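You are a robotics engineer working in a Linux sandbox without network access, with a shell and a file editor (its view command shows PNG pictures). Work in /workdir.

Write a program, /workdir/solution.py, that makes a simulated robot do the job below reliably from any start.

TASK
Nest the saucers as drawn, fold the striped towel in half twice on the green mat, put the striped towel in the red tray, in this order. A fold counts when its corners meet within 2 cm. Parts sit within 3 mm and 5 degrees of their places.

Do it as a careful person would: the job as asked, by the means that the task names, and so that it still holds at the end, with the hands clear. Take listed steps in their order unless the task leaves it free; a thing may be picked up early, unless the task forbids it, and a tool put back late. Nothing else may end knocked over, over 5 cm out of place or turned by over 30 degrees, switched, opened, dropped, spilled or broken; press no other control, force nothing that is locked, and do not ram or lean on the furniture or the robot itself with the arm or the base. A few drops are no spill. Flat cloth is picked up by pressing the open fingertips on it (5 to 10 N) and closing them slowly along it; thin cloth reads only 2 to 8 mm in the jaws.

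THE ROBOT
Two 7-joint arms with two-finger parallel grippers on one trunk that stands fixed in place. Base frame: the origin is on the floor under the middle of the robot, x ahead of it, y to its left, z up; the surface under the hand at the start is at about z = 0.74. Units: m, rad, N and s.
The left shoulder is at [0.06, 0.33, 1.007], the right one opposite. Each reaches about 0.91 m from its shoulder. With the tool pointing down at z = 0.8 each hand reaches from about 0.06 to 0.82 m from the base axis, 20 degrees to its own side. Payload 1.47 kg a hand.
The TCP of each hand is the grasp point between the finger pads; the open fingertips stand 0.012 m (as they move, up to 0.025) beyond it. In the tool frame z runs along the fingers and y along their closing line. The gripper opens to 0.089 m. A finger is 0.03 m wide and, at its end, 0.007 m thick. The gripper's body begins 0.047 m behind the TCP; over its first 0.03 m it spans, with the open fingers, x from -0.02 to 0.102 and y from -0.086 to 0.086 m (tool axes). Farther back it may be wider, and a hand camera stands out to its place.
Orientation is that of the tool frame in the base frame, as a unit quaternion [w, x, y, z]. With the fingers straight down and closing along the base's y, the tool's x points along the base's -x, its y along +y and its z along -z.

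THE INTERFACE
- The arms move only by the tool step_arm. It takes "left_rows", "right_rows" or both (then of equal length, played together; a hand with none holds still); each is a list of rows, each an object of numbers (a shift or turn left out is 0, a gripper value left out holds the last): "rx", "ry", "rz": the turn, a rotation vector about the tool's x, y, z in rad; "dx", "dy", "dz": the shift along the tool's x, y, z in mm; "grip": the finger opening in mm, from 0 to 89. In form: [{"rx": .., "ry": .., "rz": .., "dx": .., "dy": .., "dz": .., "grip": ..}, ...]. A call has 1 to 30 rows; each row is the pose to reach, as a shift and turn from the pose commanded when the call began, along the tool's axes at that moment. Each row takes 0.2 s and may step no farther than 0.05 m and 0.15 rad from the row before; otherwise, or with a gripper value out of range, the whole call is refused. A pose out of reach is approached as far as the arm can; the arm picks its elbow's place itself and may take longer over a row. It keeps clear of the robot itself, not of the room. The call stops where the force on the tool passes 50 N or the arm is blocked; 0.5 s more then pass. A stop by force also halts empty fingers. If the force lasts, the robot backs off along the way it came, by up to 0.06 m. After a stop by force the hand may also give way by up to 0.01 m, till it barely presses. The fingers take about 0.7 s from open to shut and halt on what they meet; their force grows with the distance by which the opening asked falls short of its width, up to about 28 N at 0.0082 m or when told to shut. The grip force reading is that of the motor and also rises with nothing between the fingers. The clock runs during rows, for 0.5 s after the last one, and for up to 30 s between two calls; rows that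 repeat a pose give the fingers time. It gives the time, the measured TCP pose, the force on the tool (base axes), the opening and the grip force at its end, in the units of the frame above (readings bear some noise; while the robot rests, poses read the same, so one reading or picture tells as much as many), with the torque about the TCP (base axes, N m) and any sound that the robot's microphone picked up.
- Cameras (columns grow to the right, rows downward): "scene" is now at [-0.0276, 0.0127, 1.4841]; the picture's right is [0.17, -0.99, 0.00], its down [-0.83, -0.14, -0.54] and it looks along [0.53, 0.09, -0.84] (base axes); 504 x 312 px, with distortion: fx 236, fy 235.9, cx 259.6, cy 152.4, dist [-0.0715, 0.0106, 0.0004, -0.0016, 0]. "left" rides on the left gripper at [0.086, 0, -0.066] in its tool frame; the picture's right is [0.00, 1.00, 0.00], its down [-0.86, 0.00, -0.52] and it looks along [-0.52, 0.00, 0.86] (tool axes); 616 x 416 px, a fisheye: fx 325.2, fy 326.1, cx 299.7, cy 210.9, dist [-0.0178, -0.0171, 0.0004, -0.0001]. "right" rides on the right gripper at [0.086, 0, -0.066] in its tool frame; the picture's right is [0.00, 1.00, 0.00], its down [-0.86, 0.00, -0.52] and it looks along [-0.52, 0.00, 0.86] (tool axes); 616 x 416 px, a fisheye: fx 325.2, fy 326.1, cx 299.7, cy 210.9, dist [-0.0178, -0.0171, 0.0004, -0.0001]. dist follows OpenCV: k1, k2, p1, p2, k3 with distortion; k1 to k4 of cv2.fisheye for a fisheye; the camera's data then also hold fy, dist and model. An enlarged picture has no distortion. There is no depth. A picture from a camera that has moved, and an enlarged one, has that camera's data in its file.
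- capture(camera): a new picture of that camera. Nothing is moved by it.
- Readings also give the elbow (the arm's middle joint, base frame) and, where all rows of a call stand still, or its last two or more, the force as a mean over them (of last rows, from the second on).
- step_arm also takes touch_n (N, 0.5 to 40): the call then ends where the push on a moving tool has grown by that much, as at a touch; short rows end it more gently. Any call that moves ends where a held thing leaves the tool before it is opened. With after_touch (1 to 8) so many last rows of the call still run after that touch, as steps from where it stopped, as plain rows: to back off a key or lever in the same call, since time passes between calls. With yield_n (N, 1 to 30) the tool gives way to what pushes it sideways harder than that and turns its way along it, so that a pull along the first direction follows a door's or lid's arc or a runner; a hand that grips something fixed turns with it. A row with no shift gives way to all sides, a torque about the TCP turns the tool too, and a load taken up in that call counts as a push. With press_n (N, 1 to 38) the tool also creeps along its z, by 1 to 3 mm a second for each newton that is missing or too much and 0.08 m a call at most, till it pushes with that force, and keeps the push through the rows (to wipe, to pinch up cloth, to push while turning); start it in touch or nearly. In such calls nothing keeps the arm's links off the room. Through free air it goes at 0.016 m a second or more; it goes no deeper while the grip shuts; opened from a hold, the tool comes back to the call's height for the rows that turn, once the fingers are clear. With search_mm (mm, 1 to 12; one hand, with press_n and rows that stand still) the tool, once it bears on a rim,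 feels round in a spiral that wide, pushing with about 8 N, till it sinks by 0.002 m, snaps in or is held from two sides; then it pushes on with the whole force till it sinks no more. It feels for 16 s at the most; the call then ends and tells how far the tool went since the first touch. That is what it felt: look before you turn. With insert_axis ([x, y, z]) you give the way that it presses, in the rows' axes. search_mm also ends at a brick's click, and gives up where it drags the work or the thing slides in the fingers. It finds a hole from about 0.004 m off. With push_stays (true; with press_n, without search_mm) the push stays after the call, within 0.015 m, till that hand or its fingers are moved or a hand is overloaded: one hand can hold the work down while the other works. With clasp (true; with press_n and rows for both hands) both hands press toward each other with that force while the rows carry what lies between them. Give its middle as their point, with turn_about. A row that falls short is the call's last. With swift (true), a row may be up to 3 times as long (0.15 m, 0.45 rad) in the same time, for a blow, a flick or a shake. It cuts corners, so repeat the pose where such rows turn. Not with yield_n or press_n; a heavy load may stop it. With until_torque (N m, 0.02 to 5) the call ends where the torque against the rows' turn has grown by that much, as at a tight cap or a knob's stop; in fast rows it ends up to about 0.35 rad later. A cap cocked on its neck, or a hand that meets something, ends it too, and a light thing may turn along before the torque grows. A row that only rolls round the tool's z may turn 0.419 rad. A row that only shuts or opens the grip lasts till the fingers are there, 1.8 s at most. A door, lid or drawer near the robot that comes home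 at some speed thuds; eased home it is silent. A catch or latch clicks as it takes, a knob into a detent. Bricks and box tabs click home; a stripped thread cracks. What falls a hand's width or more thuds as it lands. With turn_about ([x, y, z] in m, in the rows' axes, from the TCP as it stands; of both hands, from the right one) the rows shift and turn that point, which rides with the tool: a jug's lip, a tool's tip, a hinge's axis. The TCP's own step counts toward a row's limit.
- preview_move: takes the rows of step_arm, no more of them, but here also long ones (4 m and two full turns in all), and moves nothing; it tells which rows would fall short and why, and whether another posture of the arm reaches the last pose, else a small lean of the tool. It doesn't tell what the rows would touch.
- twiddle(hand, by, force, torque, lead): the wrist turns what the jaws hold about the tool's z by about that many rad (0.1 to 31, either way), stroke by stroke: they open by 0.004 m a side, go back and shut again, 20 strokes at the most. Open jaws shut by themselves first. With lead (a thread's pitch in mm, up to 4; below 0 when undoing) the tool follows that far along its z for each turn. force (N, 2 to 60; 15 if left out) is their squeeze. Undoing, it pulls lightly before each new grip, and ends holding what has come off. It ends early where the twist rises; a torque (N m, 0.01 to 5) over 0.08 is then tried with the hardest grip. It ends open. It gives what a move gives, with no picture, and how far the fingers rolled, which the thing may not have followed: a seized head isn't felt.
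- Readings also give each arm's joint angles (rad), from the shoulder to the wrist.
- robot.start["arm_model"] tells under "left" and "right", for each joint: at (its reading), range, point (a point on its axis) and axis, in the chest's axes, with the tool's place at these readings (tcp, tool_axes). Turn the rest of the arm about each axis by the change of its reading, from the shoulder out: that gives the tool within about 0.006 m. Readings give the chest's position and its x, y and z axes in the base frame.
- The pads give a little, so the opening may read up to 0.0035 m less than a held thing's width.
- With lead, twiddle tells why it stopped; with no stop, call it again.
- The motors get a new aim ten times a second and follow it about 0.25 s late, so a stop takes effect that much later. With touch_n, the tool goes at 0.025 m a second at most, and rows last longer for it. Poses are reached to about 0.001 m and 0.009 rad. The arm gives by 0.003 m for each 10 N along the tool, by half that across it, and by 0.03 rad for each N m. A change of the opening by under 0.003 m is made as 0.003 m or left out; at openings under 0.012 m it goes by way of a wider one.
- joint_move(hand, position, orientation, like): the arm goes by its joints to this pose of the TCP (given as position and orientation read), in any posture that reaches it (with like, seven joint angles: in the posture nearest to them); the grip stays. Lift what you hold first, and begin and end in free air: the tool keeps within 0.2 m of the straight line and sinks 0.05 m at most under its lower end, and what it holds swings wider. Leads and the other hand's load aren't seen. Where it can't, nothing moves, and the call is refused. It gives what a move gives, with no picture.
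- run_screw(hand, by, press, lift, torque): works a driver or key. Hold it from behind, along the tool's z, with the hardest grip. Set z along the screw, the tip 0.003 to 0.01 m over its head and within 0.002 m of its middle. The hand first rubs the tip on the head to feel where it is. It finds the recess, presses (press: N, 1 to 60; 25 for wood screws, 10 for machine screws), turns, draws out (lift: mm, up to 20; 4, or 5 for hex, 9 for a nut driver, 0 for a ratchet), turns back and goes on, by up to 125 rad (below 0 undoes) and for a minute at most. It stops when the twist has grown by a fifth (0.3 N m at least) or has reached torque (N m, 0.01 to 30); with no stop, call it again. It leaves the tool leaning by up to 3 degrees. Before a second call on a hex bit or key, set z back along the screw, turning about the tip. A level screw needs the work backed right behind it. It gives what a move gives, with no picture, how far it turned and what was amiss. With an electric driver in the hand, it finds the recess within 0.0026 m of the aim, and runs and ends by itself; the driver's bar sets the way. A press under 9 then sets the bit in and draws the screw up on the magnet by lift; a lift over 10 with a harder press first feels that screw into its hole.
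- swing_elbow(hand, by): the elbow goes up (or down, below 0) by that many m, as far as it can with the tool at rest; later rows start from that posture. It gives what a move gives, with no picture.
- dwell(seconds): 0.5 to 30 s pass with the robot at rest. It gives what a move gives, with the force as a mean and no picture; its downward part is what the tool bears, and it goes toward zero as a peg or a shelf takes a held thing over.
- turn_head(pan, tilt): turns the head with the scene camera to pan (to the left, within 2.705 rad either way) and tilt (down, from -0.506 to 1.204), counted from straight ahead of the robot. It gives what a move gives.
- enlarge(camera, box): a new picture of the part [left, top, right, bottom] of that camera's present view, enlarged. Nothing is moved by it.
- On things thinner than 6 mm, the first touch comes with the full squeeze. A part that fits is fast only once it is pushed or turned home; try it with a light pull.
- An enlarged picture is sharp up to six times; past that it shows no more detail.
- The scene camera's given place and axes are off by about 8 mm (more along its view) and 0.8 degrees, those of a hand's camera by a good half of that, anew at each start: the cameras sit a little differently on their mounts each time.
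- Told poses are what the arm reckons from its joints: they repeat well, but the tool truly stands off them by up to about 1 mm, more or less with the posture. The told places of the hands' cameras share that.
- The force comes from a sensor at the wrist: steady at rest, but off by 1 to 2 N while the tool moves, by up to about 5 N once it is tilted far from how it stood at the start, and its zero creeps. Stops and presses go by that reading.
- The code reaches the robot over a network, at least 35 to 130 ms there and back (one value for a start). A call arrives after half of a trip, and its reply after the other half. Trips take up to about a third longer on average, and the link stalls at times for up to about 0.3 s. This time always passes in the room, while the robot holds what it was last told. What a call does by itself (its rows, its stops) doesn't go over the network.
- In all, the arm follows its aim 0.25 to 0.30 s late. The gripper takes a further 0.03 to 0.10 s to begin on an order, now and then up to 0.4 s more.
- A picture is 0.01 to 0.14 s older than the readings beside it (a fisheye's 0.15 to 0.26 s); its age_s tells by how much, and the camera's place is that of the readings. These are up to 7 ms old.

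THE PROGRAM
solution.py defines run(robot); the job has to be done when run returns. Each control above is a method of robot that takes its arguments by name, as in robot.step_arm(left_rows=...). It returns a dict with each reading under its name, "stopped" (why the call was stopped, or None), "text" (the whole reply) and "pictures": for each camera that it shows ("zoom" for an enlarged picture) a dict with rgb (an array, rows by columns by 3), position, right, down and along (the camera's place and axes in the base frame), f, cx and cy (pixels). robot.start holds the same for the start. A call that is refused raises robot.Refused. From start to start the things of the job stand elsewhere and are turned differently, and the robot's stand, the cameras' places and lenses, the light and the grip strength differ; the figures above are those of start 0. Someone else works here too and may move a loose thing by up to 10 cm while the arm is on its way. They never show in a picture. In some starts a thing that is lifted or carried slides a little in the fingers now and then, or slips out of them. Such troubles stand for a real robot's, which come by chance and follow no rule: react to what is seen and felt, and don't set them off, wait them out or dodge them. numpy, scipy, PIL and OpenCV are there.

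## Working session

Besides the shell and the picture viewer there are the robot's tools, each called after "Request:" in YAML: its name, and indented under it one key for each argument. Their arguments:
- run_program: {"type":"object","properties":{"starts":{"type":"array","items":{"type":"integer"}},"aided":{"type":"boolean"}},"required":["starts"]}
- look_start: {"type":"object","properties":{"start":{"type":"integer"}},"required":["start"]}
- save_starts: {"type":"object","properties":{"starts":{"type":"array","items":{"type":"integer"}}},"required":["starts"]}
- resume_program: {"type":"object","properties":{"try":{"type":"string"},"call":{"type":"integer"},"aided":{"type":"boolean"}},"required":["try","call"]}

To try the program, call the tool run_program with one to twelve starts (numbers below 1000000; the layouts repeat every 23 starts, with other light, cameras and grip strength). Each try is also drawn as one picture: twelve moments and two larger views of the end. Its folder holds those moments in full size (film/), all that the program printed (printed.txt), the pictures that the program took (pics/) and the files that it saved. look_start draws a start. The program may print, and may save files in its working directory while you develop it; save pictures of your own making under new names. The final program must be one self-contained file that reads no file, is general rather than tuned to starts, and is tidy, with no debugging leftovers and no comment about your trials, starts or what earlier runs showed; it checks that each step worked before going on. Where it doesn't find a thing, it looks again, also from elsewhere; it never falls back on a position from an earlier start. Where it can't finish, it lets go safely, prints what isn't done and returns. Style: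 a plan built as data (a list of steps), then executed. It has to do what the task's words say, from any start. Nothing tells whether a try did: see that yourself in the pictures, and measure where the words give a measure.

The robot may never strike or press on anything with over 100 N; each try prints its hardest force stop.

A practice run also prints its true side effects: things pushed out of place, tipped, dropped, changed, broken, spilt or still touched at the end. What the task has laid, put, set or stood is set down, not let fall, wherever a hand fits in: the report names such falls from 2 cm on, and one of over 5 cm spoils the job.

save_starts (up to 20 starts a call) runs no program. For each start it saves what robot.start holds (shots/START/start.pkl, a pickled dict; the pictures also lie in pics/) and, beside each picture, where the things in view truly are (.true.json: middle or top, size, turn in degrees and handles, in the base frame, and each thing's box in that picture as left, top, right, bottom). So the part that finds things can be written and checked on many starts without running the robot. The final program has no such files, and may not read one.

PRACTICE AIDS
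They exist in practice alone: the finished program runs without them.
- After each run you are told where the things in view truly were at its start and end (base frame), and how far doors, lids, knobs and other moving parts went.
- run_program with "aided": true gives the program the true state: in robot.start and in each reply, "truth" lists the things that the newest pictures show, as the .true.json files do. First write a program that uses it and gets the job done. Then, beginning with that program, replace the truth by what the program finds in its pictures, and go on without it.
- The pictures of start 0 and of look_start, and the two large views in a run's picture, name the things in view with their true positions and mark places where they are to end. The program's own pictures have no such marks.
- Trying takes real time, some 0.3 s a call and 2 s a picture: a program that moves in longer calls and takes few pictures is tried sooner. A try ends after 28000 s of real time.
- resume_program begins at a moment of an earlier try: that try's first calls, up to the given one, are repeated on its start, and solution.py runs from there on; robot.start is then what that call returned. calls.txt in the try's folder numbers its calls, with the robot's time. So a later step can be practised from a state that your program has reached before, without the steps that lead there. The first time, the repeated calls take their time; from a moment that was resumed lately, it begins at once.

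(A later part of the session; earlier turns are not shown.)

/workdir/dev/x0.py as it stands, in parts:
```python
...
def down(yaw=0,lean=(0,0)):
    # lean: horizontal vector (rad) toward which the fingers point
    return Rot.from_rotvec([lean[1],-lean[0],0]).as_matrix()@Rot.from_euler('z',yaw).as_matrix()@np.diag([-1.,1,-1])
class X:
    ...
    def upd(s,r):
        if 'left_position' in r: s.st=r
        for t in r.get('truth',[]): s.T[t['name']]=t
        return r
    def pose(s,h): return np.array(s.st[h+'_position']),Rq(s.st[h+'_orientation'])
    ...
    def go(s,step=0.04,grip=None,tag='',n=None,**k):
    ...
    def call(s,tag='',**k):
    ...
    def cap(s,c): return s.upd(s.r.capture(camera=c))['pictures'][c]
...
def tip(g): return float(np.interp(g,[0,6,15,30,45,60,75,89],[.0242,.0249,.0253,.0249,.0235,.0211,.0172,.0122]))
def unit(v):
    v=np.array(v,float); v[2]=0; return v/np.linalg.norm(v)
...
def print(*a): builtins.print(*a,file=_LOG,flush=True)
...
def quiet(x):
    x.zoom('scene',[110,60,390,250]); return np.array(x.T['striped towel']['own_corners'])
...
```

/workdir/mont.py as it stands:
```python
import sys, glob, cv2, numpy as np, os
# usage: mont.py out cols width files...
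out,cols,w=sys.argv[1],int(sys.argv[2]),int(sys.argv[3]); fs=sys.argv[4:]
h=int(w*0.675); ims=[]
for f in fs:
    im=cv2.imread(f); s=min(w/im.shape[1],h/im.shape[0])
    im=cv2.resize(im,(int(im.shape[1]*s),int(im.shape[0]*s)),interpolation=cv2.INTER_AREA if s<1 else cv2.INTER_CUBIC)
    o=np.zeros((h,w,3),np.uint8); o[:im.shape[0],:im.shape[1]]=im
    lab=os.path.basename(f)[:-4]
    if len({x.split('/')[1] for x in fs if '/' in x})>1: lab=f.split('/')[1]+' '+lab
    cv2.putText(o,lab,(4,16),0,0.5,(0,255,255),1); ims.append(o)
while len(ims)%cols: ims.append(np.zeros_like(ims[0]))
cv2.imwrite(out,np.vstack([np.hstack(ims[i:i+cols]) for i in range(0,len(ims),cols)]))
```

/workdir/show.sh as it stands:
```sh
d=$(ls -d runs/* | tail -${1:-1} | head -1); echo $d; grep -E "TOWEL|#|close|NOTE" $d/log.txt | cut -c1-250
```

```bash
cd /workdir; sh show.sh | grep -v close; python3 mont.py v_a.png 4 400 $(for d in $(ls -d runs/* | tail -1); do ls $d/pics/*zoom.png | tail -25 | sed '5~5d'; done)
```

```text
runs/017_start9
TOWEL f1 {'centre': [0.45, -0.124, 0.741], 'top_z': 0.751, 'own_corners': [[0.567, 0.113, 0.741], [0.272, 0.065, 0.741], [0.341, -0.352, 0.742], [0.626, -0.305, 0.743]], 'lies_open': 1.0}
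NOTE 0.36 60 8 0.017 op (0.0029, 28.2) 0.0029 27.9 apex 0.01
NOTE 0.285 50 8 0.017 op (0.0048, 3.9) 0.0036 28.3 apex 0.007
NOTE 0.21 42 8 0.017 op (0.0019, 12.9) 0.0019 12.3 apex 0.005
NOTE 0.135 34 8 0.017 op (0.0017, 25.6) 0.0017 25.8 apex 0.013
NOTE 0.06 28 8 0.017 op (0.0019, 28.2) 0.0019 28.0 apex 0.007
```

View /workdir/v_a.png

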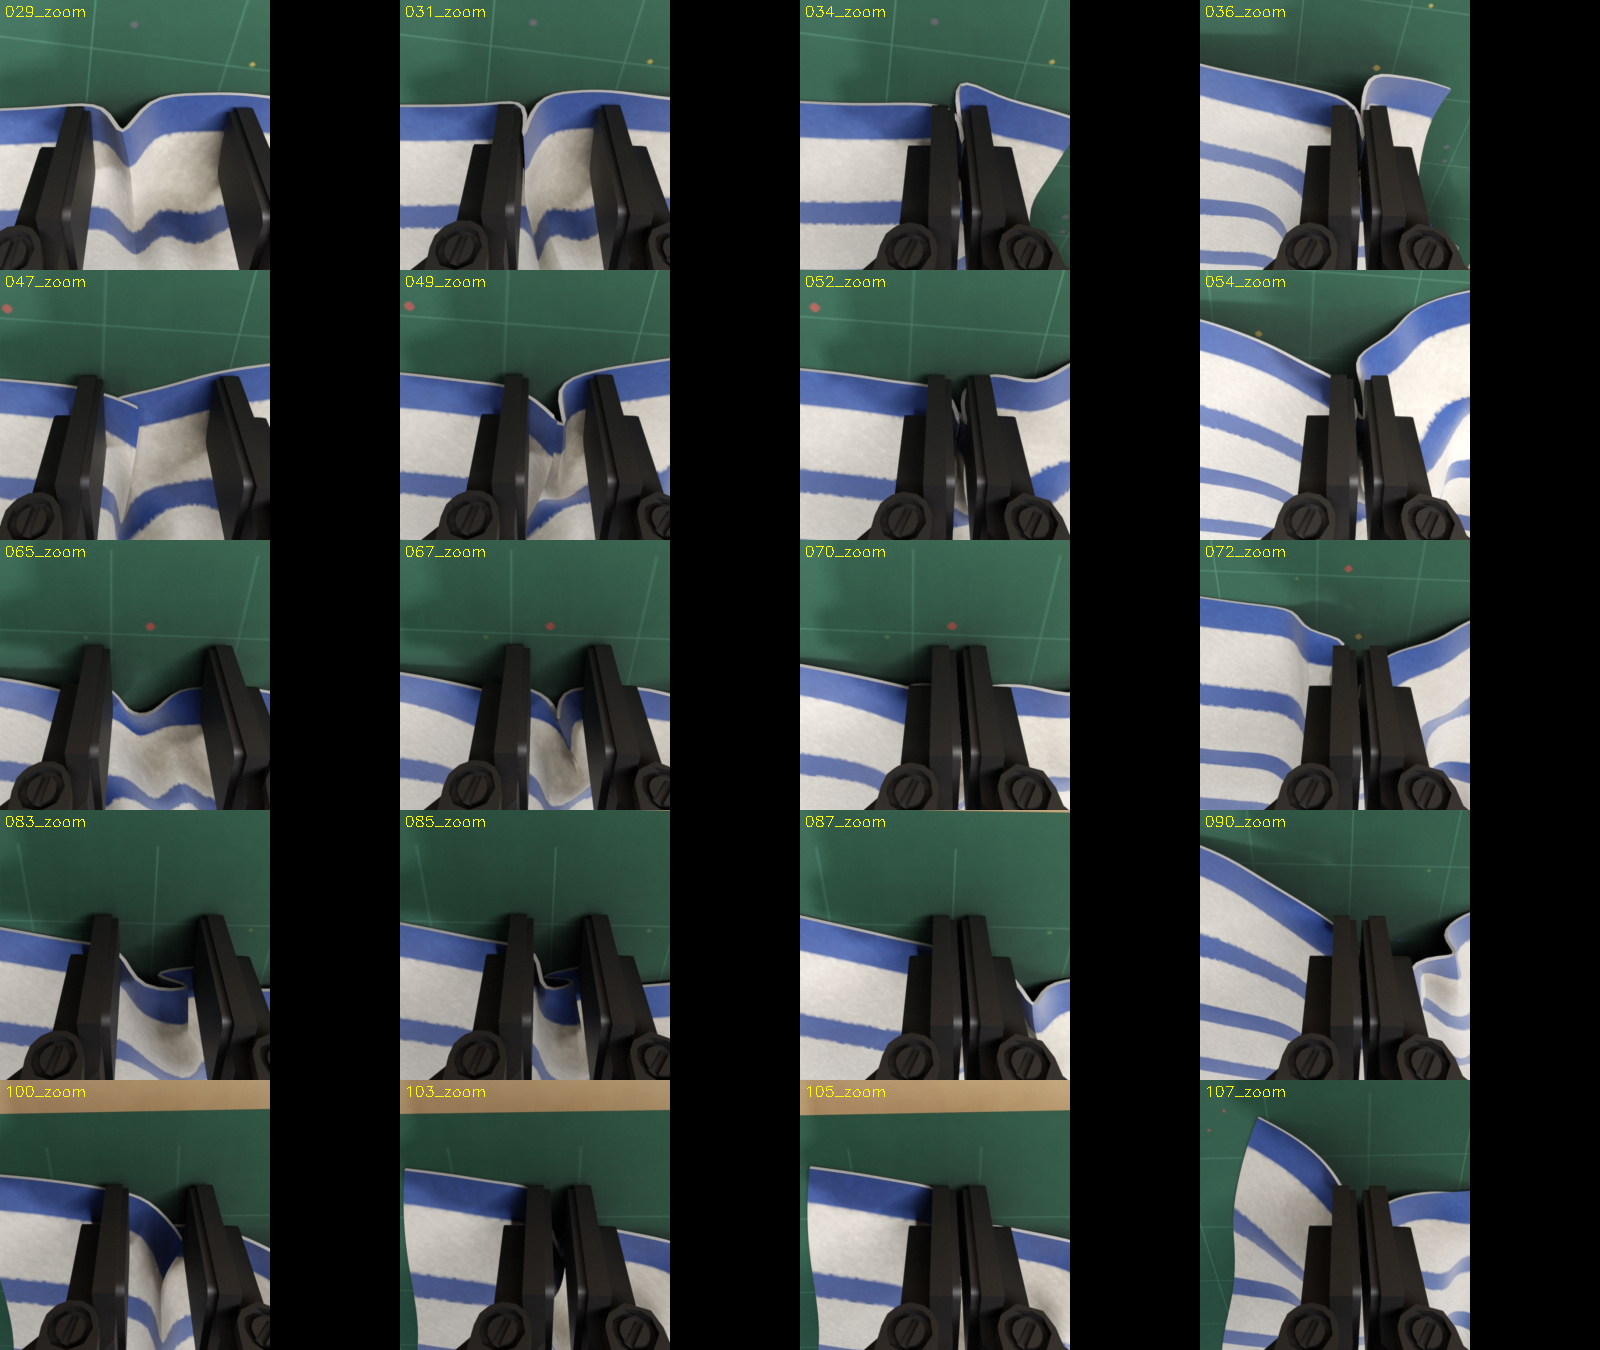

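```bash
cd /workdir; ls; ls dev runs; cat dev/x0.py; cat show.sh; cat mont.py
```

```text
dev
last.sh
mont.py
pics
runs
sheet.py
shots
show.sh
solution.py
start0
v_a.png
v_b.png
dev:
e1.py
e10.py
e11.py
e2.py
e3.py
e4.py
e5.py
e6.py
e7.py
e8.py
e9.py
x0.py

runs:
003_start0
004_start0
005_start9
006_start9
007_start9
008_start9
009_start9
010_start9
011_start9
012_start9
013_start9
014_start9
015_start9
016_start9
017_start9
import numpy as np, cv2, pickle, time
from scipy.spatial.transform import Rotation as Rot
np.set_printoptions(precision=4,suppress=True,linewidth=200)
def Rq(q): return Rot.from_quat([q[1],q[2],q[3],q[0]]).as_matrix()
def down(yaw=0,lean=(0,0)):
    # lean: horizontal vector (rad) toward which the fingers point
    return Rot.from_rotvec([lean[1],-lean[0],0]).as_matrix()@Rot.from_euler('z',yaw).as_matrix()@np.diag([-1.,1,-1])
class X:
    def __init__(s,robot):
        s.r=robot; s.st=robot.start; s.T={}; s.upd(robot.start)
    def upd(s,r):
        if 'left_position' in r: s.st=r
        for t in r.get('truth',[]): s.T[t['name']]=t
        return r
    def pose(s,h): return np.array(s.st[h+'_position']),Rq(s.st[h+'_orientation'])
    def rows(s,h,pts,grips=None):
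        p0,R0=s.pose(h); out=[]
        for i,(p,R) in enumerate(pts):
            d=R0.T@(np.array(p)-p0); rv=Rot.from_matrix(R0.T@R).as_rotvec()
            row=dict(zip(('dx','dy','dz','rx','ry','rz'),map(float,np.r_[d*1000,rv])))
            if grips is not None and grips[i] is not None: row['grip']=float(grips[i])
            out.append(row)
        return out
    def go(s,step=0.04,grip=None,tag='',n=None,**k):
        G={h:k.pop(h) for h in ('left','right') if h in k}
        m=1
        for h,(p,R) in G.items():
            p0,R0=s.pose(h)
            if R is None: R=R0
            G[h]=(np.array(p,float),R)
            m=max(m,int(max(np.linalg.norm(p-p0)/step,Rot.from_matrix(R0.T@R).magnitude()/0.12))+1)
        n=n or min(m,30)
        a={}
        for h,(p,R) in G.items():
            p0,R0=s.pose(h); rv=Rot.from_matrix(R0.T@R).as_rotvec()
            a[h+'_rows']=s.rows(h,[(p0+(p-p0)*(i+1)/n,R0@Rot.from_rotvec(rv*(i+1)/n).as_matrix()) for i in range(n)],[grip]*n)
        return s.call(tag,**a,**k)
    def path(s,tag='',**k):
        a={h+'_rows':s.rows(h,k.pop(h)) for h in ('left','right') if h in k}
        return s.call(tag,**a,**k)
    def call(s,tag='',**k):
        r=s.upd(s.r.step_arm(**k))
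        for h in ('left','right'):
            if h+'_rows' in k:
                print(f"{r['time']:.1f}",tag,h,r[h+'_position'],'F',r[h+'_ft_force'],'op',r[h+'_opening'],r[h+'_finger_force'],r['stopped'] or '')
        std=('time','left_','right_','chest','head pan','left joints allow','right joints allow')
        for l in r['text'].split('\n'):
            if not l.startswith(std): print('    #',l[:260])
        return r
    def cap(s,c): return s.upd(s.r.capture(camera=c))['pictures'][c]
    def zoom(s,c,box): return s.upd(s.r.enlarge(camera=c,box=box))['pictures']['zoom']
    def towel(s,tag=''):
        t=s.T['striped towel']; print('TOWEL',tag,{k:v for k,v in t.items() if k not in('box','name','corners')}); return np.array(t['own_corners'])
def tip(g): return float(np.interp(g,[0,6,15,30,45,60,75,89],[.0242,.0249,.0253,.0249,.0235,.0211,.0172,.0122]))
def unit(v):
    v=np.array(v,float); v[2]=0; return v/np.linalg.norm(v)
def yaw_for(h,close,pref):
    a=np.arctan2(close[1],close[0])-np.pi/2
    return a+np.pi*np.round((pref-a)/np.pi)
def pinch(x,G,g=45,zc=0.742,force=7,n=8,pics=True):
    x.go(**{h:([p[0],p[1],0.82],R) for h,(p,R) in G.items()},grip=g)
    x.go(**{h:([p[0],p[1],zc+tip(g)+0.003],R) for h,(p,R) in G.items()},step=0.015)
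    x.call('press',**{h+'_rows':[{}]*5 for h in G},press_n=force)
    if pics:
        for h in G: x.cap(h)
    x.call('close',**{h+'_rows':[{'grip':float(k)} for k in np.linspace(g,0,n+1)[1:]]+[{}]*2 for h in G},press_n=force)
    if pics:
        for h in G: x.cap(h)
def clear(x):
    x.go(left=([0.35,0.5,1.0],down(0)),right=([0.35,-0.5,1.0],down(0)))
def look(x,tag):
    x.zoom('scene',[110,60,390,250]); return x.towel(tag)
import builtins
_LOG=open('log.txt','w')
def print(*a): builtins.print(*a,file=_LOG,flush=True)
def arcpath(G,E,ts,hgt,zend=0.775,rot=None):
    out={}
    for h in G:
        a,b=G[h][0],E[h]; pts=[]
        for t in ts:
            q=a+(b-a)*t; q[2]=0.768+(zend-0.768)*t+hgt*np.sin(t*np.pi)**0.8
            R=G[h][1]
            if rot is not None: R=Rot.from_rotvec(np.array(rot)*t).as_matrix()@R
            pts.append((q,R))
        out[h]=pts
    return out
def pinch2(x,G,g=56,zc=0.742,force=7,n=7,fix=None):
    # fix: dict hand -> horizontal unit vector toward the finger that stays put
    x.go(**{h:([p[0],p[1],0.82],R) for h,(p,R) in G.items()},grip=g)
    x.go(**{h:([p[0],p[1],zc+tip(g)+0.003],R) for h,(p,R) in G.items()},step=0.015)
    x.call('press',**{h+'_rows':[{}]*5 for h in G},press_n=force)
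    a={}
    for h,(p,R) in G.items():
        d=R.T@fix[h] if fix else np.zeros(3)
        rows=[{'grip':float(k),'dx':float(d[0]*(g-k)/2),'dy':float(d[1]*(g-k)/2)} for k in np.linspace(g,0,n+1)[1:]]
        a[h+'_rows']=rows+[rows[-1]]*3
    x.call('close',**a,press_n=force)
def gaps(c):
    return np.round((c[1]-c[0])*1000),np.round((c[2]-c[3])*1000)
def midfold(x,G,d,half,shift=0.0,tag='',zl=0.772,lean=0.0):
    # G pinched; lift, then lay down moving along d
    P={h:x.pose(h)[0] for h in G}
    H=half-0.022
    def at(s,z,a=0): return {h:(np.r_[(P[h]+d*s)[:2],z],Rot.from_rotvec(np.cross([0,0,1],d)*a).as_matrix()@G[h][1]) for h in G}
    x.go(**at(0,0.765+H+0.02),step=0.012,tag='lift'); look(x,tag+' lifted')
    s0=shift-half/2
    x.go(**at(s0-0.02,0.765+H+0.02),step=0.012,tag='over')
    pts=[at(s0-0.02+(H+0.02)*t,0.765+(H+0.02)*(1-t)+(zl-0.765)*t,lean*t) for t in np.linspace(0,1,21)[1:]]
    x.path('lay',**{h:[p[h] for p in pts] for h in G}); look(x,tag+' laid')
    for h in G: x.cap(h)
    x.call('open',**{h+'_rows':[{'grip':25}]*2 for h in G})
    x.go(**{h:(x.pose(h)[0]+[0.0,0,0.07],None) for h in G},step=0.02)
    for h in G: x.cap(h)
def spread(c):
    d=np.linalg.norm(c[:,None]-c[None],axis=2)
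    print('NOTE',np.round((c-c.mean(0))*1000).tolist(),'max',round(d.max()*1000))
def quiet(x):
    x.zoom('scene',[110,60,390,250]); return np.array(x.T['striped towel']['own_corners'])
def midfold2(x,G,d,half,end,run,tag='',zl=0.772,lean=0.0,pics=True):
    # lift; lay along d so that the fold ends `end` from where it was pinched; run: length of the descent
    P={h:x.pose(h)[0] for h in G}
    H=half-0.012
    def at(s,z,a=0): return {h:(np.r_[(P[h]+d*s)[:2],z],Rot.from_rotvec(np.cross([0,0,1],d)*a).as_matrix()@G[h][1]) for h in G}
    x.go(**at(0,0.79),step=0.01,tag='close lift',grip=0)
    top=0.765+H+0.012
    x.go(**at(0,top),step=0.012,tag='lift'); look(x,tag+' lifted')
    if pics:
        for h in G: x.cap(h)
    x.go(**at(end-run,top),step=0.015,tag='over')
    pts=[at(end-run+run*t,zl+(top-zl)*(1-(0.6*t+0.4*t*t)),lean*t) for t in np.linspace(0,1,29)[1:]]
    x.path('lay',**{h:[p[h] for p in pts] for h in G}); look(x,tag+' laid')
    x.call('open',**{h+'_rows':[{'grip':25}]*2 for h in G})
    x.go(**{h:(x.pose(h)[0]+[0.0,0,0.07],None) for h in G},step=0.02)
    if pics:
        for h in G: x.cap(h)
d=$(ls -d runs/* | tail -${1:-1} | head -1); echo $d; grep -E "TOWEL|#|close|NOTE" $d/log.txt | cut -c1-250
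import sys, glob, cv2, numpy as np, os
# usage: mont.py out cols width files...
out,cols,w=sys.argv[1],int(sys.argv[2]),int(sys.argv[3]); fs=sys.argv[4:]
h=int(w*0.675); ims=[]
for f in fs:
    im=cv2.imread(f); s=min(w/im.shape[1],h/im.shape[0])
    im=cv2.resize(im,(int(im.shape[1]*s),int(im.shape[0]*s)),interpolation=cv2.INTER_AREA if s<1 else cv2.INTER_CUBIC)
    o=np.zeros((h,w,3),np.uint8); o[:im.shape[0],:im.shape[1]]=im
    lab=os.path.basename(f)[:-4]
    if len({x.split('/')[1] for x in fs if '/' in x})>1: lab=f.split('/')[1]+' '+lab
    cv2.putText(o,lab,(4,16),0,0.5,(0,255,255),1); ims.append(o)
while len(ims)%cols: ims.append(np.zeros_like(ims[0]))
cv2.imwrite(out,np.vstack([np.hstack(ims[i:i+cols]) for i in range(0,len(ims),cols)]))
```

View /workdir/start0/pics/000_scene.png

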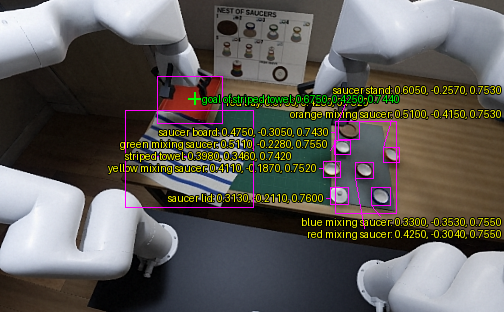

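```bash
cd /workdir; cat > dev/lay.py <<'E'
import json,glob,numpy as np,pickle
np.set_printoptions(precision=3,suppress=True,linewidth=220)
for s in range(23):
    T={}
    for f in glob.glob(f'shots/{s}/pics/*.true.json'):
        j=json.load(open(f)); j=j if isinstance(j,list) else j.get('things',j)
        for t in j: T[t['name']]=t
    if s==0: print(T['striped towel']); print(T['green mat']); print(T['blue mixing saucer'])
    m=np.array(T['green mat'].get('middle',T['green mat'].get('top')))
    if 'striped towel' in T:
        c=np.array(T['striped towel']['own_corners']); d=c-[m[0],m[1],0.74]
        e=c[3]-c[2]
        print(s,m[:2],(d*1000).round().astype(int).tolist(),round(np.degrees(np.arctan2(e[1],e[0]))))
E
python3 dev/lay.py; cat dev/e11.py | head -50
```

```text
{'name': 'striped towel', 'centre': [0.398, 0.346, 0.742], 'corners': [[0.216, 0.176, 0.722], [0.503, 0.114, 0.744], [0.582, 0.52, 0.745], [0.302, 0.575, 0.715]], 'top_z': 0.772, 'own_corners': [[0.582, 0.52, 0.745], [0.302, 0.575, 0.715], [0.216, 0.176, 0.722], [0.503, 0.114, 0.744]], 'lies_open': 1.0, 'box': [122, -69, 553, 228]}
{'name': 'green mat', 'top': [0.475, 0.05, 0.74], 'size': [0.48, 0.4], 'yaw': -90.0}
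{'name': 'blue mixing saucer', 'centre': [0.33, -0.353, 0.755], 'size': [0.058, 0.058, 0.018], 'yaw': -90.0, 'tilt': 0, 'foot_top_z': [0.746, 0.764]}
0 [0.475 0.05 ] [[107, 470, 5], [-173, 525, -25], [-259, 126, -18], [28, 64, 4]] -12
1 [0.425 0.05 ] [[95, 505, -5], [-203, 517, -28], [-221, 114, 2], [79, 108, 4]] -1
2 [0.475 0.1  ] [[15, 513, -105], [-277, 525, -58], [-217, 146, 2], [78, 195, 4]] 9
3 [0.475 0.1  ] [[-17, 535, -19], [-243, 456, -68], [-190, 50, 2], [98, 134, 4]] 16
4 [ 0.425 -0.1  ] [[110, 493, 25], [-179, 519, -17], [-228, 107, 2], [70, 79, 4]] -5
5 [ 0.425 -0.05 ] [[114, 430, 5], [-153, 525, -26], [-252, 145, -67], [-25, 40, 4]] -25
6 [0.425 0.05 ] [[57, 508, -76], [-241, 506, -108], [-247, 196, -56], [6, 162, 4]] -8
7 [0.475 0.   ] [[54, 511, -79], [-245, 509, -63], [-226, 147, 2], [73, 164, 4]] 3
8 [0.525 0.   ] [[93, 511, -48], [-200, 506, -103], [-256, 190, -23], [31, 150, 4]] -8
9 [ 0.475 -0.1  ] [[-14, 533, -32], [-244, 456, -63], [-174, 53, 2], [111, 145, 4]] 18
10 [0.475 0.05 ] [[41, 515, -61], [-258, 513, -45], [-237, 128, 2], [62, 147, 4]] 4
11 [0.425 0.1  ] [[-2, 519, -74], [-246, 517, -62], [-213, 106, 2], [80, 168, 4]] 12
12 [ 0.475 -0.1  ] [[67, 521, 11], [-229, 490, 1], [-186, 70, 2], [111, 107, 4]] 7
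13 [ 0.425 -0.1  ] [[93, 455, 33], [-194, 502, 1], [-255, 85, -13], [37, 42, 4]] -8
14 [ 0.425 -0.05 ] [[66, 497, 43], [-193, 517, -46], [-254, 141, -40], [14, 83, 4]] -12
15 [0.425 0.05 ] [[60, 512, -81], [-238, 507, -105], [-249, 190, -39], [23, 167, 4]] -5
16 [ 0.475 -0.1  ] [[32, 509, -61], [-261, 519, -67], [-245, 150, -44], [20, 144, 4]] -1
17 [0.425 0.   ] [[107, 511, -49], [-191, 506, -94], [-238, 180, 2], [60, 152, 4]] -5
18 [0.575 0.1  ] [[51, 505, 1], [-246, 524, -17], [-250, 109, -49], [12, 84, 4]] -5
19 [0.525 0.05 ] [[-1, 519, -75], [-251, 520, -59], [-212, 108, 2], [81, 170, 4]] 12
20 [0.575 0.05 ] [[-9, 536, -19], [-250, 431, -50], [-134, 39, 2], [140, 158, 4]] 23
21 [ 0.575 -0.1  ] [[16, 530, -46], [-252, 471, -28], [-151, 67, 2], [133, 162, 4]] 18
22 [ 0.525 -0.1  ] [[37, 522, -33], [-259, 529, -26], [-247, 116, -23], [39, 120, 4]] 1
def run(robot):
    x=X(robot)
    c=look(x,'f1')
    x.go(right=([0.4,-0.4,0.95],down(-np.pi/2)));x.go(right=([0.45,-0.3,0.95],down(-np.pi+0.1)))
    for s,g,F,ins in TESTS:
        FL,NL,NR,FR=c
        u=unit(FL-FR); e=np.array([u[1],-u[0],0])
        p=FL-s*u-ins*e; R=down(yaw_for('right',u,-np.pi))
        x.go(right=([p[0],p[1],0.80],R),grip=g)
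        x.go(right=([p[0],p[1],0.742+tip(g)+0.003],R),step=0.015)
        x.call('press',right_rows=[{}]*5,press_n=F)
        gs=np.arange(g-3.1,0,-3.1); k=len(gs)//3
        for part in (gs[:k],gs[k:2*k],list(gs[2*k:-1])+[0,0]):
            x.call('cl',right_rows=[{'grip':float(a)} for a in part],press_n=F)
            x.zoom('right',[190,200,410,350])
        o1=x.st['right_opening'],x.st['right_finger_force']
        p=x.pose('right')[0]
        x.go(right=(p+[0,0,0.04],None),step=0.01,grip=0)
        x.zoom('right',[190,200,410,350])
        print('NOTE',s,g,F,ins,'op',o1,x.st['right_opening'],x.st['right_finger_force'],'apex',round(x.T['striped towel']['top_z']-0.04-0.742,3))
        x.go(right=(p,None),step=0.01)
        x.call('open',right_rows=[{'grip':float(k)} for k in np.linspace(10,g+15,8)],press_n=6)
        x.go(right=(p+[0,0,0.06],None),step=0.02)
        c=quiet(x)
```

```bash
cd /workdir; python3 - <<'E'
import re
s=open('dev/x0.py').read()
s=s.replace("""'F',r[h+'_ft_force'],""","""'F',r[h+'_ft_force'],'T',r[h+'_torque'],""")
s+='''
def mat(x): return np.array(x.T['green mat']['top'])
def ang(v): return np.arctan2(v[1],v[0])
def rel(x,c,tag):
    e=(c[0]-c[1])+(c[3]-c[2]); u=(c[0]-c[3])+(c[1]-c[2])
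    print('NOTE',tag,np.round((c-mat(x))*1000).astype(int).tolist(),'ang',round(np.degrees(ang(e))),round(np.degrees(ang(u))-90),'open',x.T['striped towel'].get('lies_open'),'top',x.T['striped towel']['top_z'])
def park(x):
    x.go(left=([0.35,0.5,1.0],down(0)),right=([0.35,-0.5,1.0],down(0)))
def slide(x,h,p,yaw,q,yaw2,g=89,F=6,step=0.02):
    x.go(**{h:([p[0],p[1],0.83],down(yaw))},grip=g)
    x.go(**{h:([p[0],p[1],0.742+tip(g)+0.003],down(yaw))},step=0.02)
    x.call('press',**{h+'_rows':[{}]*5},press_n=F)
    z=x.pose(h)[0][2]
    x.go(**{h:([q[0],q[1],z],down(yaw2))},step=step,press_n=F,tag='slide')
    x.go(**{h:(x.pose(h)[0]+[0,0,0.08],None)},step=0.03)
'''
open('dev/x0.py','w').write(s)
E
cat > dev/e12.py <<'E'
def run(robot):
    x=X(robot)
    x.go(left=(x.pose('left')[0]*[1,1,0]+[0,0,1.05],None),right=(x.pose('right')[0]*[1,1,0]+[0,0,1.05],None))
    park(x); x.upd(robot.turn_head(pan=0.1,tilt=0.95)); x.cap('scene')
    c=quiet(x); m=mat(x); rel(x,c,'start')
    FL,NL,NR,FR=c
    e=unit(FR-NR); u=np.array([-e[1],e[0],0])
    p=FR-e*0.15+u*0.03
    slide(x,'right',p,ang(e)-np.pi/2,m+[0,-0.18,0],-np.pi/2)
    park(x); c=quiet(x); rel(x,c,'dragged')
E
cat dev/x0.py dev/e12.py > solution.py
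```

```text
(no output)
```

Request:
run_program:
  starts: [5,6,9,16]
  aided: true

```text
start 5: the program ran to its end; ended at 21 s after 12 calls; force stops 0; side effects: none; picture: runs/018_start5/film.png
truly, at the start (base frame, m): blue mixing saucer middle [0.244, -0.486, 0.755], turned -126.0 degrees; green mixing saucer middle [0.446, -0.399, 0.755], turned -91.0 degrees; yellow mixing saucer middle [0.409, -0.213, 0.749], turned 50.0 degrees; orange mixing saucer middle [0.533, -0.465, 0.755], turned -19.0 degrees; red mixing saucer middle [0.362, -0.432, 0.755], turned -54.0 degrees; saucer lid middle [0.31, -0.323, 0.76], turned -115.0 degrees; striped towel middle [0.332, 0.236, 0.74], its own corners [[0.539, 0.38, 0.745], [0.272, 0.475, 0.714], [0.173, 0.095, 0.673], [0.4, -0.01, 0.744]], 97% lying open; green mat top [0.425, -0.05, 0.74], turned -90.0 degrees; linen tray top [0.625, 0.325, 0.744], turned -90.0 degrees; red tray middle [0.625, 0.325, 0.752], turned -90.0 degrees; saucer board middle [0.425, -0.405, 0.743], turned -90.0 degrees; saucer stand middle [0.555, -0.357, 0.753], turned -90.0 degrees
truly, at the end (base frame, m): blue mixing saucer middle [0.244, -0.486, 0.755], turned -126.0 degrees; green mixing saucer middle [0.446, -0.399, 0.755], turned -91.0 degrees; yellow mixing saucer middle [0.417, -0.272, 0.749], turned 9.0 degrees; orange mixing saucer middle [0.533, -0.465, 0.755], turned -19.0 degrees; red mixing saucer middle [0.362, -0.432, 0.755], turned -54.0 degrees; saucer lid middle [0.31, -0.323, 0.76], turned -115.0 degrees; striped towel middle [0.409, -0.067, 0.741], its own corners [[0.547, 0.158, 0.741], [0.248, 0.135, 0.741], [0.29, -0.286, 0.742], [0.56, -0.265, 0.743]], 99% lying open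; green mat top [0.425, -0.05, 0.74], turned -90.0 degrees; linen tray top [0.625, 0.325, 0.744], turned -90.0 degrees; saucer board middle [0.425, -0.405, 0.743], turned -90.0 degrees; saucer stand middle [0.555, -0.357, 0.753], turned -90.0 degrees; red tray middle [0.625, 0.325, 0.752], turned -90.0 degrees

start 6: the program ran to its end; ended at 23 s after 12 calls; force stops 0; side effects: none; picture: runs/018_start6/film.png
truly, at the start (base frame, m): blue mixing saucer middle [0.29, -0.413, 0.753], turned 78.0 degrees; green mixing saucer middle [0.463, -0.311, 0.755], turned -106.0 degrees; yellow mixing saucer middle [0.37, -0.28, 0.755], turned -143.0 degrees; orange mixing saucer middle [0.528, -0.409, 0.754], turned 123.0 degrees; red mixing saucer middle [0.392, -0.403, 0.755], turned 78.0 degrees; saucer lid middle [0.248, -0.294, 0.76], turned 140.0 degrees; striped towel middle [0.306, 0.424, 0.728], its own corners [[0.482, 0.558, 0.664], [0.184, 0.556, 0.632], [0.178, 0.246, 0.684], [0.431, 0.212, 0.744]], 78% lying open; green mat top [0.425, 0.05, 0.74], turned -90.0 degrees; linen tray top [0.625, 0.425, 0.744], turned -90.0 degrees; saucer board middle [0.425, -0.305, 0.743], turned -90.0 degrees; saucer stand middle [0.555, -0.257, 0.753], turned -90.0 degrees; red tray middle [0.625, 0.425, 0.752], turned -90.0 degrees
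truly, at the end (base frame, m): blue mixing saucer middle [0.29, -0.413, 0.753], turned 78.0 degrees; green mixing saucer middle [0.463, -0.311, 0.755], turned -106.0 degrees; yellow mixing saucer middle [0.37, -0.28, 0.755], turned -143.0 degrees; orange mixing saucer middle [0.528, -0.409, 0.754], turned 123.0 degrees; red mixing saucer middle [0.392, -0.403, 0.755], turned 78.0 degrees; saucer lid middle [0.248, -0.294, 0.76], turned 140.0 degrees; striped towel middle [0.405, 0.042, 0.741], its own corners [[0.533, 0.271, 0.741], [0.239, 0.241, 0.741], [0.281, -0.174, 0.742], [0.575, -0.149, 0.744]], 100% lying open; green mat top [0.425, 0.05, 0.74], turned -90.0 degrees; linen tray top [0.625, 0.425, 0.744], turned -90.0 degrees; saucer board middle [0.425, -0.305, 0.743], turned -90.0 degrees; red tray middle [0.625, 0.425, 0.752], turned -90.0 degrees; saucer stand middle [0.555, -0.257, 0.753], turned -90.0 degrees

start 9: the program ran to its end; ended at 21 s after 12 calls; force stops 0; side effects: none; picture: runs/018_start9/film.png
truly, at the start (base frame, m): blue mixing saucer middle [0.3, -0.492, 0.755], turned 109.0 degrees; green mixing saucer middle [0.508, -0.407, 0.755], turned -90.0 degrees; yellow mixing saucer middle [0.422, -0.375, 0.755], turned -93.0 degrees; orange mixing saucer middle [0.5, -0.564, 0.753], turned -112.0 degrees; red mixing saucer middle [0.419, -0.503, 0.755], turned -90.0 degrees; saucer lid middle [0.329, -0.388, 0.76], turned 105.0 degrees; striped towel middle [0.38, 0.195, 0.739], its own corners [[0.461, 0.433, 0.708], [0.231, 0.356, 0.677], [0.301, -0.047, 0.742], [0.586, 0.045, 0.744]], 99% lying open; green mat top [0.475, -0.1, 0.74], turned -90.0 degrees; linen tray top [0.675, 0.275, 0.744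], turned -90.0 degrees; saucer board middle [0.475, -0.455, 0.743], turned -90.0 degrees; saucer stand middle [0.605, -0.407, 0.753], turned -90.0 degrees
truly, at the end (base frame, m): blue mixing saucer middle [0.3, -0.492, 0.755], turned 109.0 degrees; green mixing saucer middle [0.508, -0.407, 0.755], turned -90.0 degrees; yellow mixing saucer middle [0.422, -0.375, 0.755], turned -93.0 degrees; orange mixing saucer middle [0.5, -0.564, 0.753], turned -112.0 degrees; red mixing saucer middle [0.419, -0.503, 0.755], turned -90.0 degrees; saucer lid middle [0.329, -0.388, 0.76], turned 105.0 degrees; striped towel middle [0.461, -0.102, 0.741], its own corners [[0.583, 0.125, 0.741], [0.306, 0.103, 0.741], [0.332, -0.317, 0.742], [0.628, -0.295, 0.744]], 100% lying open; green mat top [0.475, -0.1, 0.74], turned -90.0 degrees; linen tray top [0.675, 0.275, 0.744], turned -90.0 degrees; saucer board middle [0.475, -0.455, 0.743], turned -90.0 degrees; saucer stand middle [0.605, -0.407, 0.753], turned -90.0 degrees

start 16: the program ran to its end; ended at 22 s after 12 calls; force stops 0; side effects: none; picture: runs/018_start16/film.png
truly, at the start (base frame, m): blue mixing saucer middle [0.305, -0.49, 0.755], turned -26.0 degrees; green mixing saucer middle [0.493, -0.38, 0.755], turned -81.0 degrees; yellow mixing saucer middle [0.419, -0.407, 0.755], turned -90.0 degrees; orange mixing saucer middle [0.572, -0.557, 0.755], turned -55.0 degrees; red mixing saucer middle [0.409, -0.552, 0.755], turned -113.0 degrees; saucer lid middle [0.278, -0.36, 0.758], turned -167.0 degrees; striped towel middle [0.35, 0.249, 0.733], its own corners [[0.507, 0.409, 0.679], [0.214, 0.419, 0.673], [0.23, 0.05, 0.696], [0.495, 0.044, 0.744]], 83% lying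 open; green mat top [0.475, -0.1, 0.74], turned -90.0 degrees; linen tray top [0.675, 0.275, 0.744], turned -90.0 degrees; saucer board middle [0.475, -0.455, 0.743], turned -90.0 degrees; saucer stand middle [0.605, -0.407, 0.753], turned -90.0 degrees
truly, at the end (base frame, m): blue mixing saucer middle [0.305, -0.49, 0.755], turned -26.0 degrees; green mixing saucer middle [0.493, -0.38, 0.755], turned -81.0 degrees; yellow mixing saucer middle [0.419, -0.407, 0.755], turned -90.0 degrees; orange mixing saucer middle [0.572, -0.557, 0.755], turned -55.0 degrees; red mixing saucer middle [0.409, -0.552, 0.755], turned -113.0 degrees; saucer lid middle [0.278, -0.36, 0.758], turned -167.0 degrees; striped towel middle [0.461, -0.102, 0.742], its own corners [[0.574, 0.124, 0.741], [0.319, 0.109, 0.741], [0.326, -0.311, 0.742], [0.624, -0.296, 0.744]], 96% lying open; green mat top [0.475, -0.1, 0.74], turned -90.0 degrees; linen tray top [0.675, 0.275, 0.744], turned -90.0 degrees; saucer board middle [0.475, -0.455, 0.743], turned -90.0 degrees; saucer stand middle [0.605, -0.407, 0.753], turned -90.0 degrees
```

```bash
cd /workdir; for d in $(ls -d runs/* | tail -4); do echo $d; grep -E "NOTE|#|slide|press" $d/log.txt | cut -c1-220; done
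```

```text
runs/018_start16
NOTE start [[32, 509, -61], [-261, 519, -67], [-245, 150, -44], [20, 144, 4]] ang -2 0 open 0.83 top 0.745
12.8 press right [0.3467, 0.0775, 0.7532] F [-1.0, -1.9, 6.2] T [-0.02, 0.1, -0.02] op 0.0893 0.1 
17.3 slide right [0.4741, -0.279, 0.7531] F [-0.6, 2.1, 5.9] T [0.09, 0.15, -0.03] op 0.0893 0.4 
NOTE dragged [[99, 224, 1], [-156, 209, 1], [-149, -211, 2], [149, -196, 4]] ang 3 4 open 0.96 top 0.773
runs/018_start5
NOTE start [[114, 430, 5], [-153, 525, -26], [-252, 145, -67], [-25, 40, 4]] ang -22 -17 open 0.97 top 0.771
12.1 press right [0.2774, 0.0807, 0.7539] F [-1.4, -1.3, 6.6] T [-0.01, 0.04, -0.03] op 0.0892 0.7 
16.3 slide right [0.4259, -0.229, 0.7536] F [-1.3, 2.8, 6.8] T [0.0, 0.09, -0.03] op 0.0892 0.7 
NOTE dragged [[122, 208, 1], [-177, 185, 1], [-135, -236, 2], [135, -215, 3]] ang 4 4 open 0.99 top 0.764
runs/018_start6
NOTE start [[57, 508, -76], [-241, 506, -108], [-247, 196, -56], [6, 162, 4]] ang -3 -5 open 0.78 top 0.745
12.9 press right [0.286, 0.2627, 0.7529] F [-0.5, -1.3, 5.8] T [-0.07, 0.03, 0.02] op 0.0892 0.5 
17.8 slide right [0.4255, -0.1288, 0.7532] F [-0.6, 2.5, 5.7] T [-0.03, 0.12, -0.02] op 0.0888 0.2 
NOTE dragged [[108, 221, 1], [-186, 191, 1], [-144, -224, 2], [150, -199, 4]] ang 5 6 open 1.0 top 0.744
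runs/018_start9
NOTE start [[-14, 533, -32], [-244, 456, -63], [-174, 53, 2], [111, 145, 4]] ang 18 14 open 0.99 top 0.744
12.0 press right [0.4346, 0.0282, 0.7533] F [-1.4, -2.2, 6.4] T [-0.08, 0.07, 0.01] op 0.0893 0.3 
15.8 slide right [0.4773, -0.277, 0.7531] F [-0.5, 2.4, 6.1] T [0.0, 0.06, 0.0] op 0.0895 1.2 
NOTE dragged [[108, 225, 1], [-169, 203, 1], [-143, -217, 2], [153, -195, 4]] ang 4 5 open 1.0 top 0.763
```

```bash
cd /workdir; ls runs/018_start16/pics; python3 mont.py v_a.png 4 500 $(for s in 5 6 9 16; do ls runs/018_start$s/pics/*zoom*.png; done)
```

```text
000_left.json
000_left.png
000_right.json
000_right.png
000_scene.json
000_scene.png
005_scene.json
005_scene.png
006_zoom.json
006_zoom.png
015_zoom.json
015_zoom.png
```

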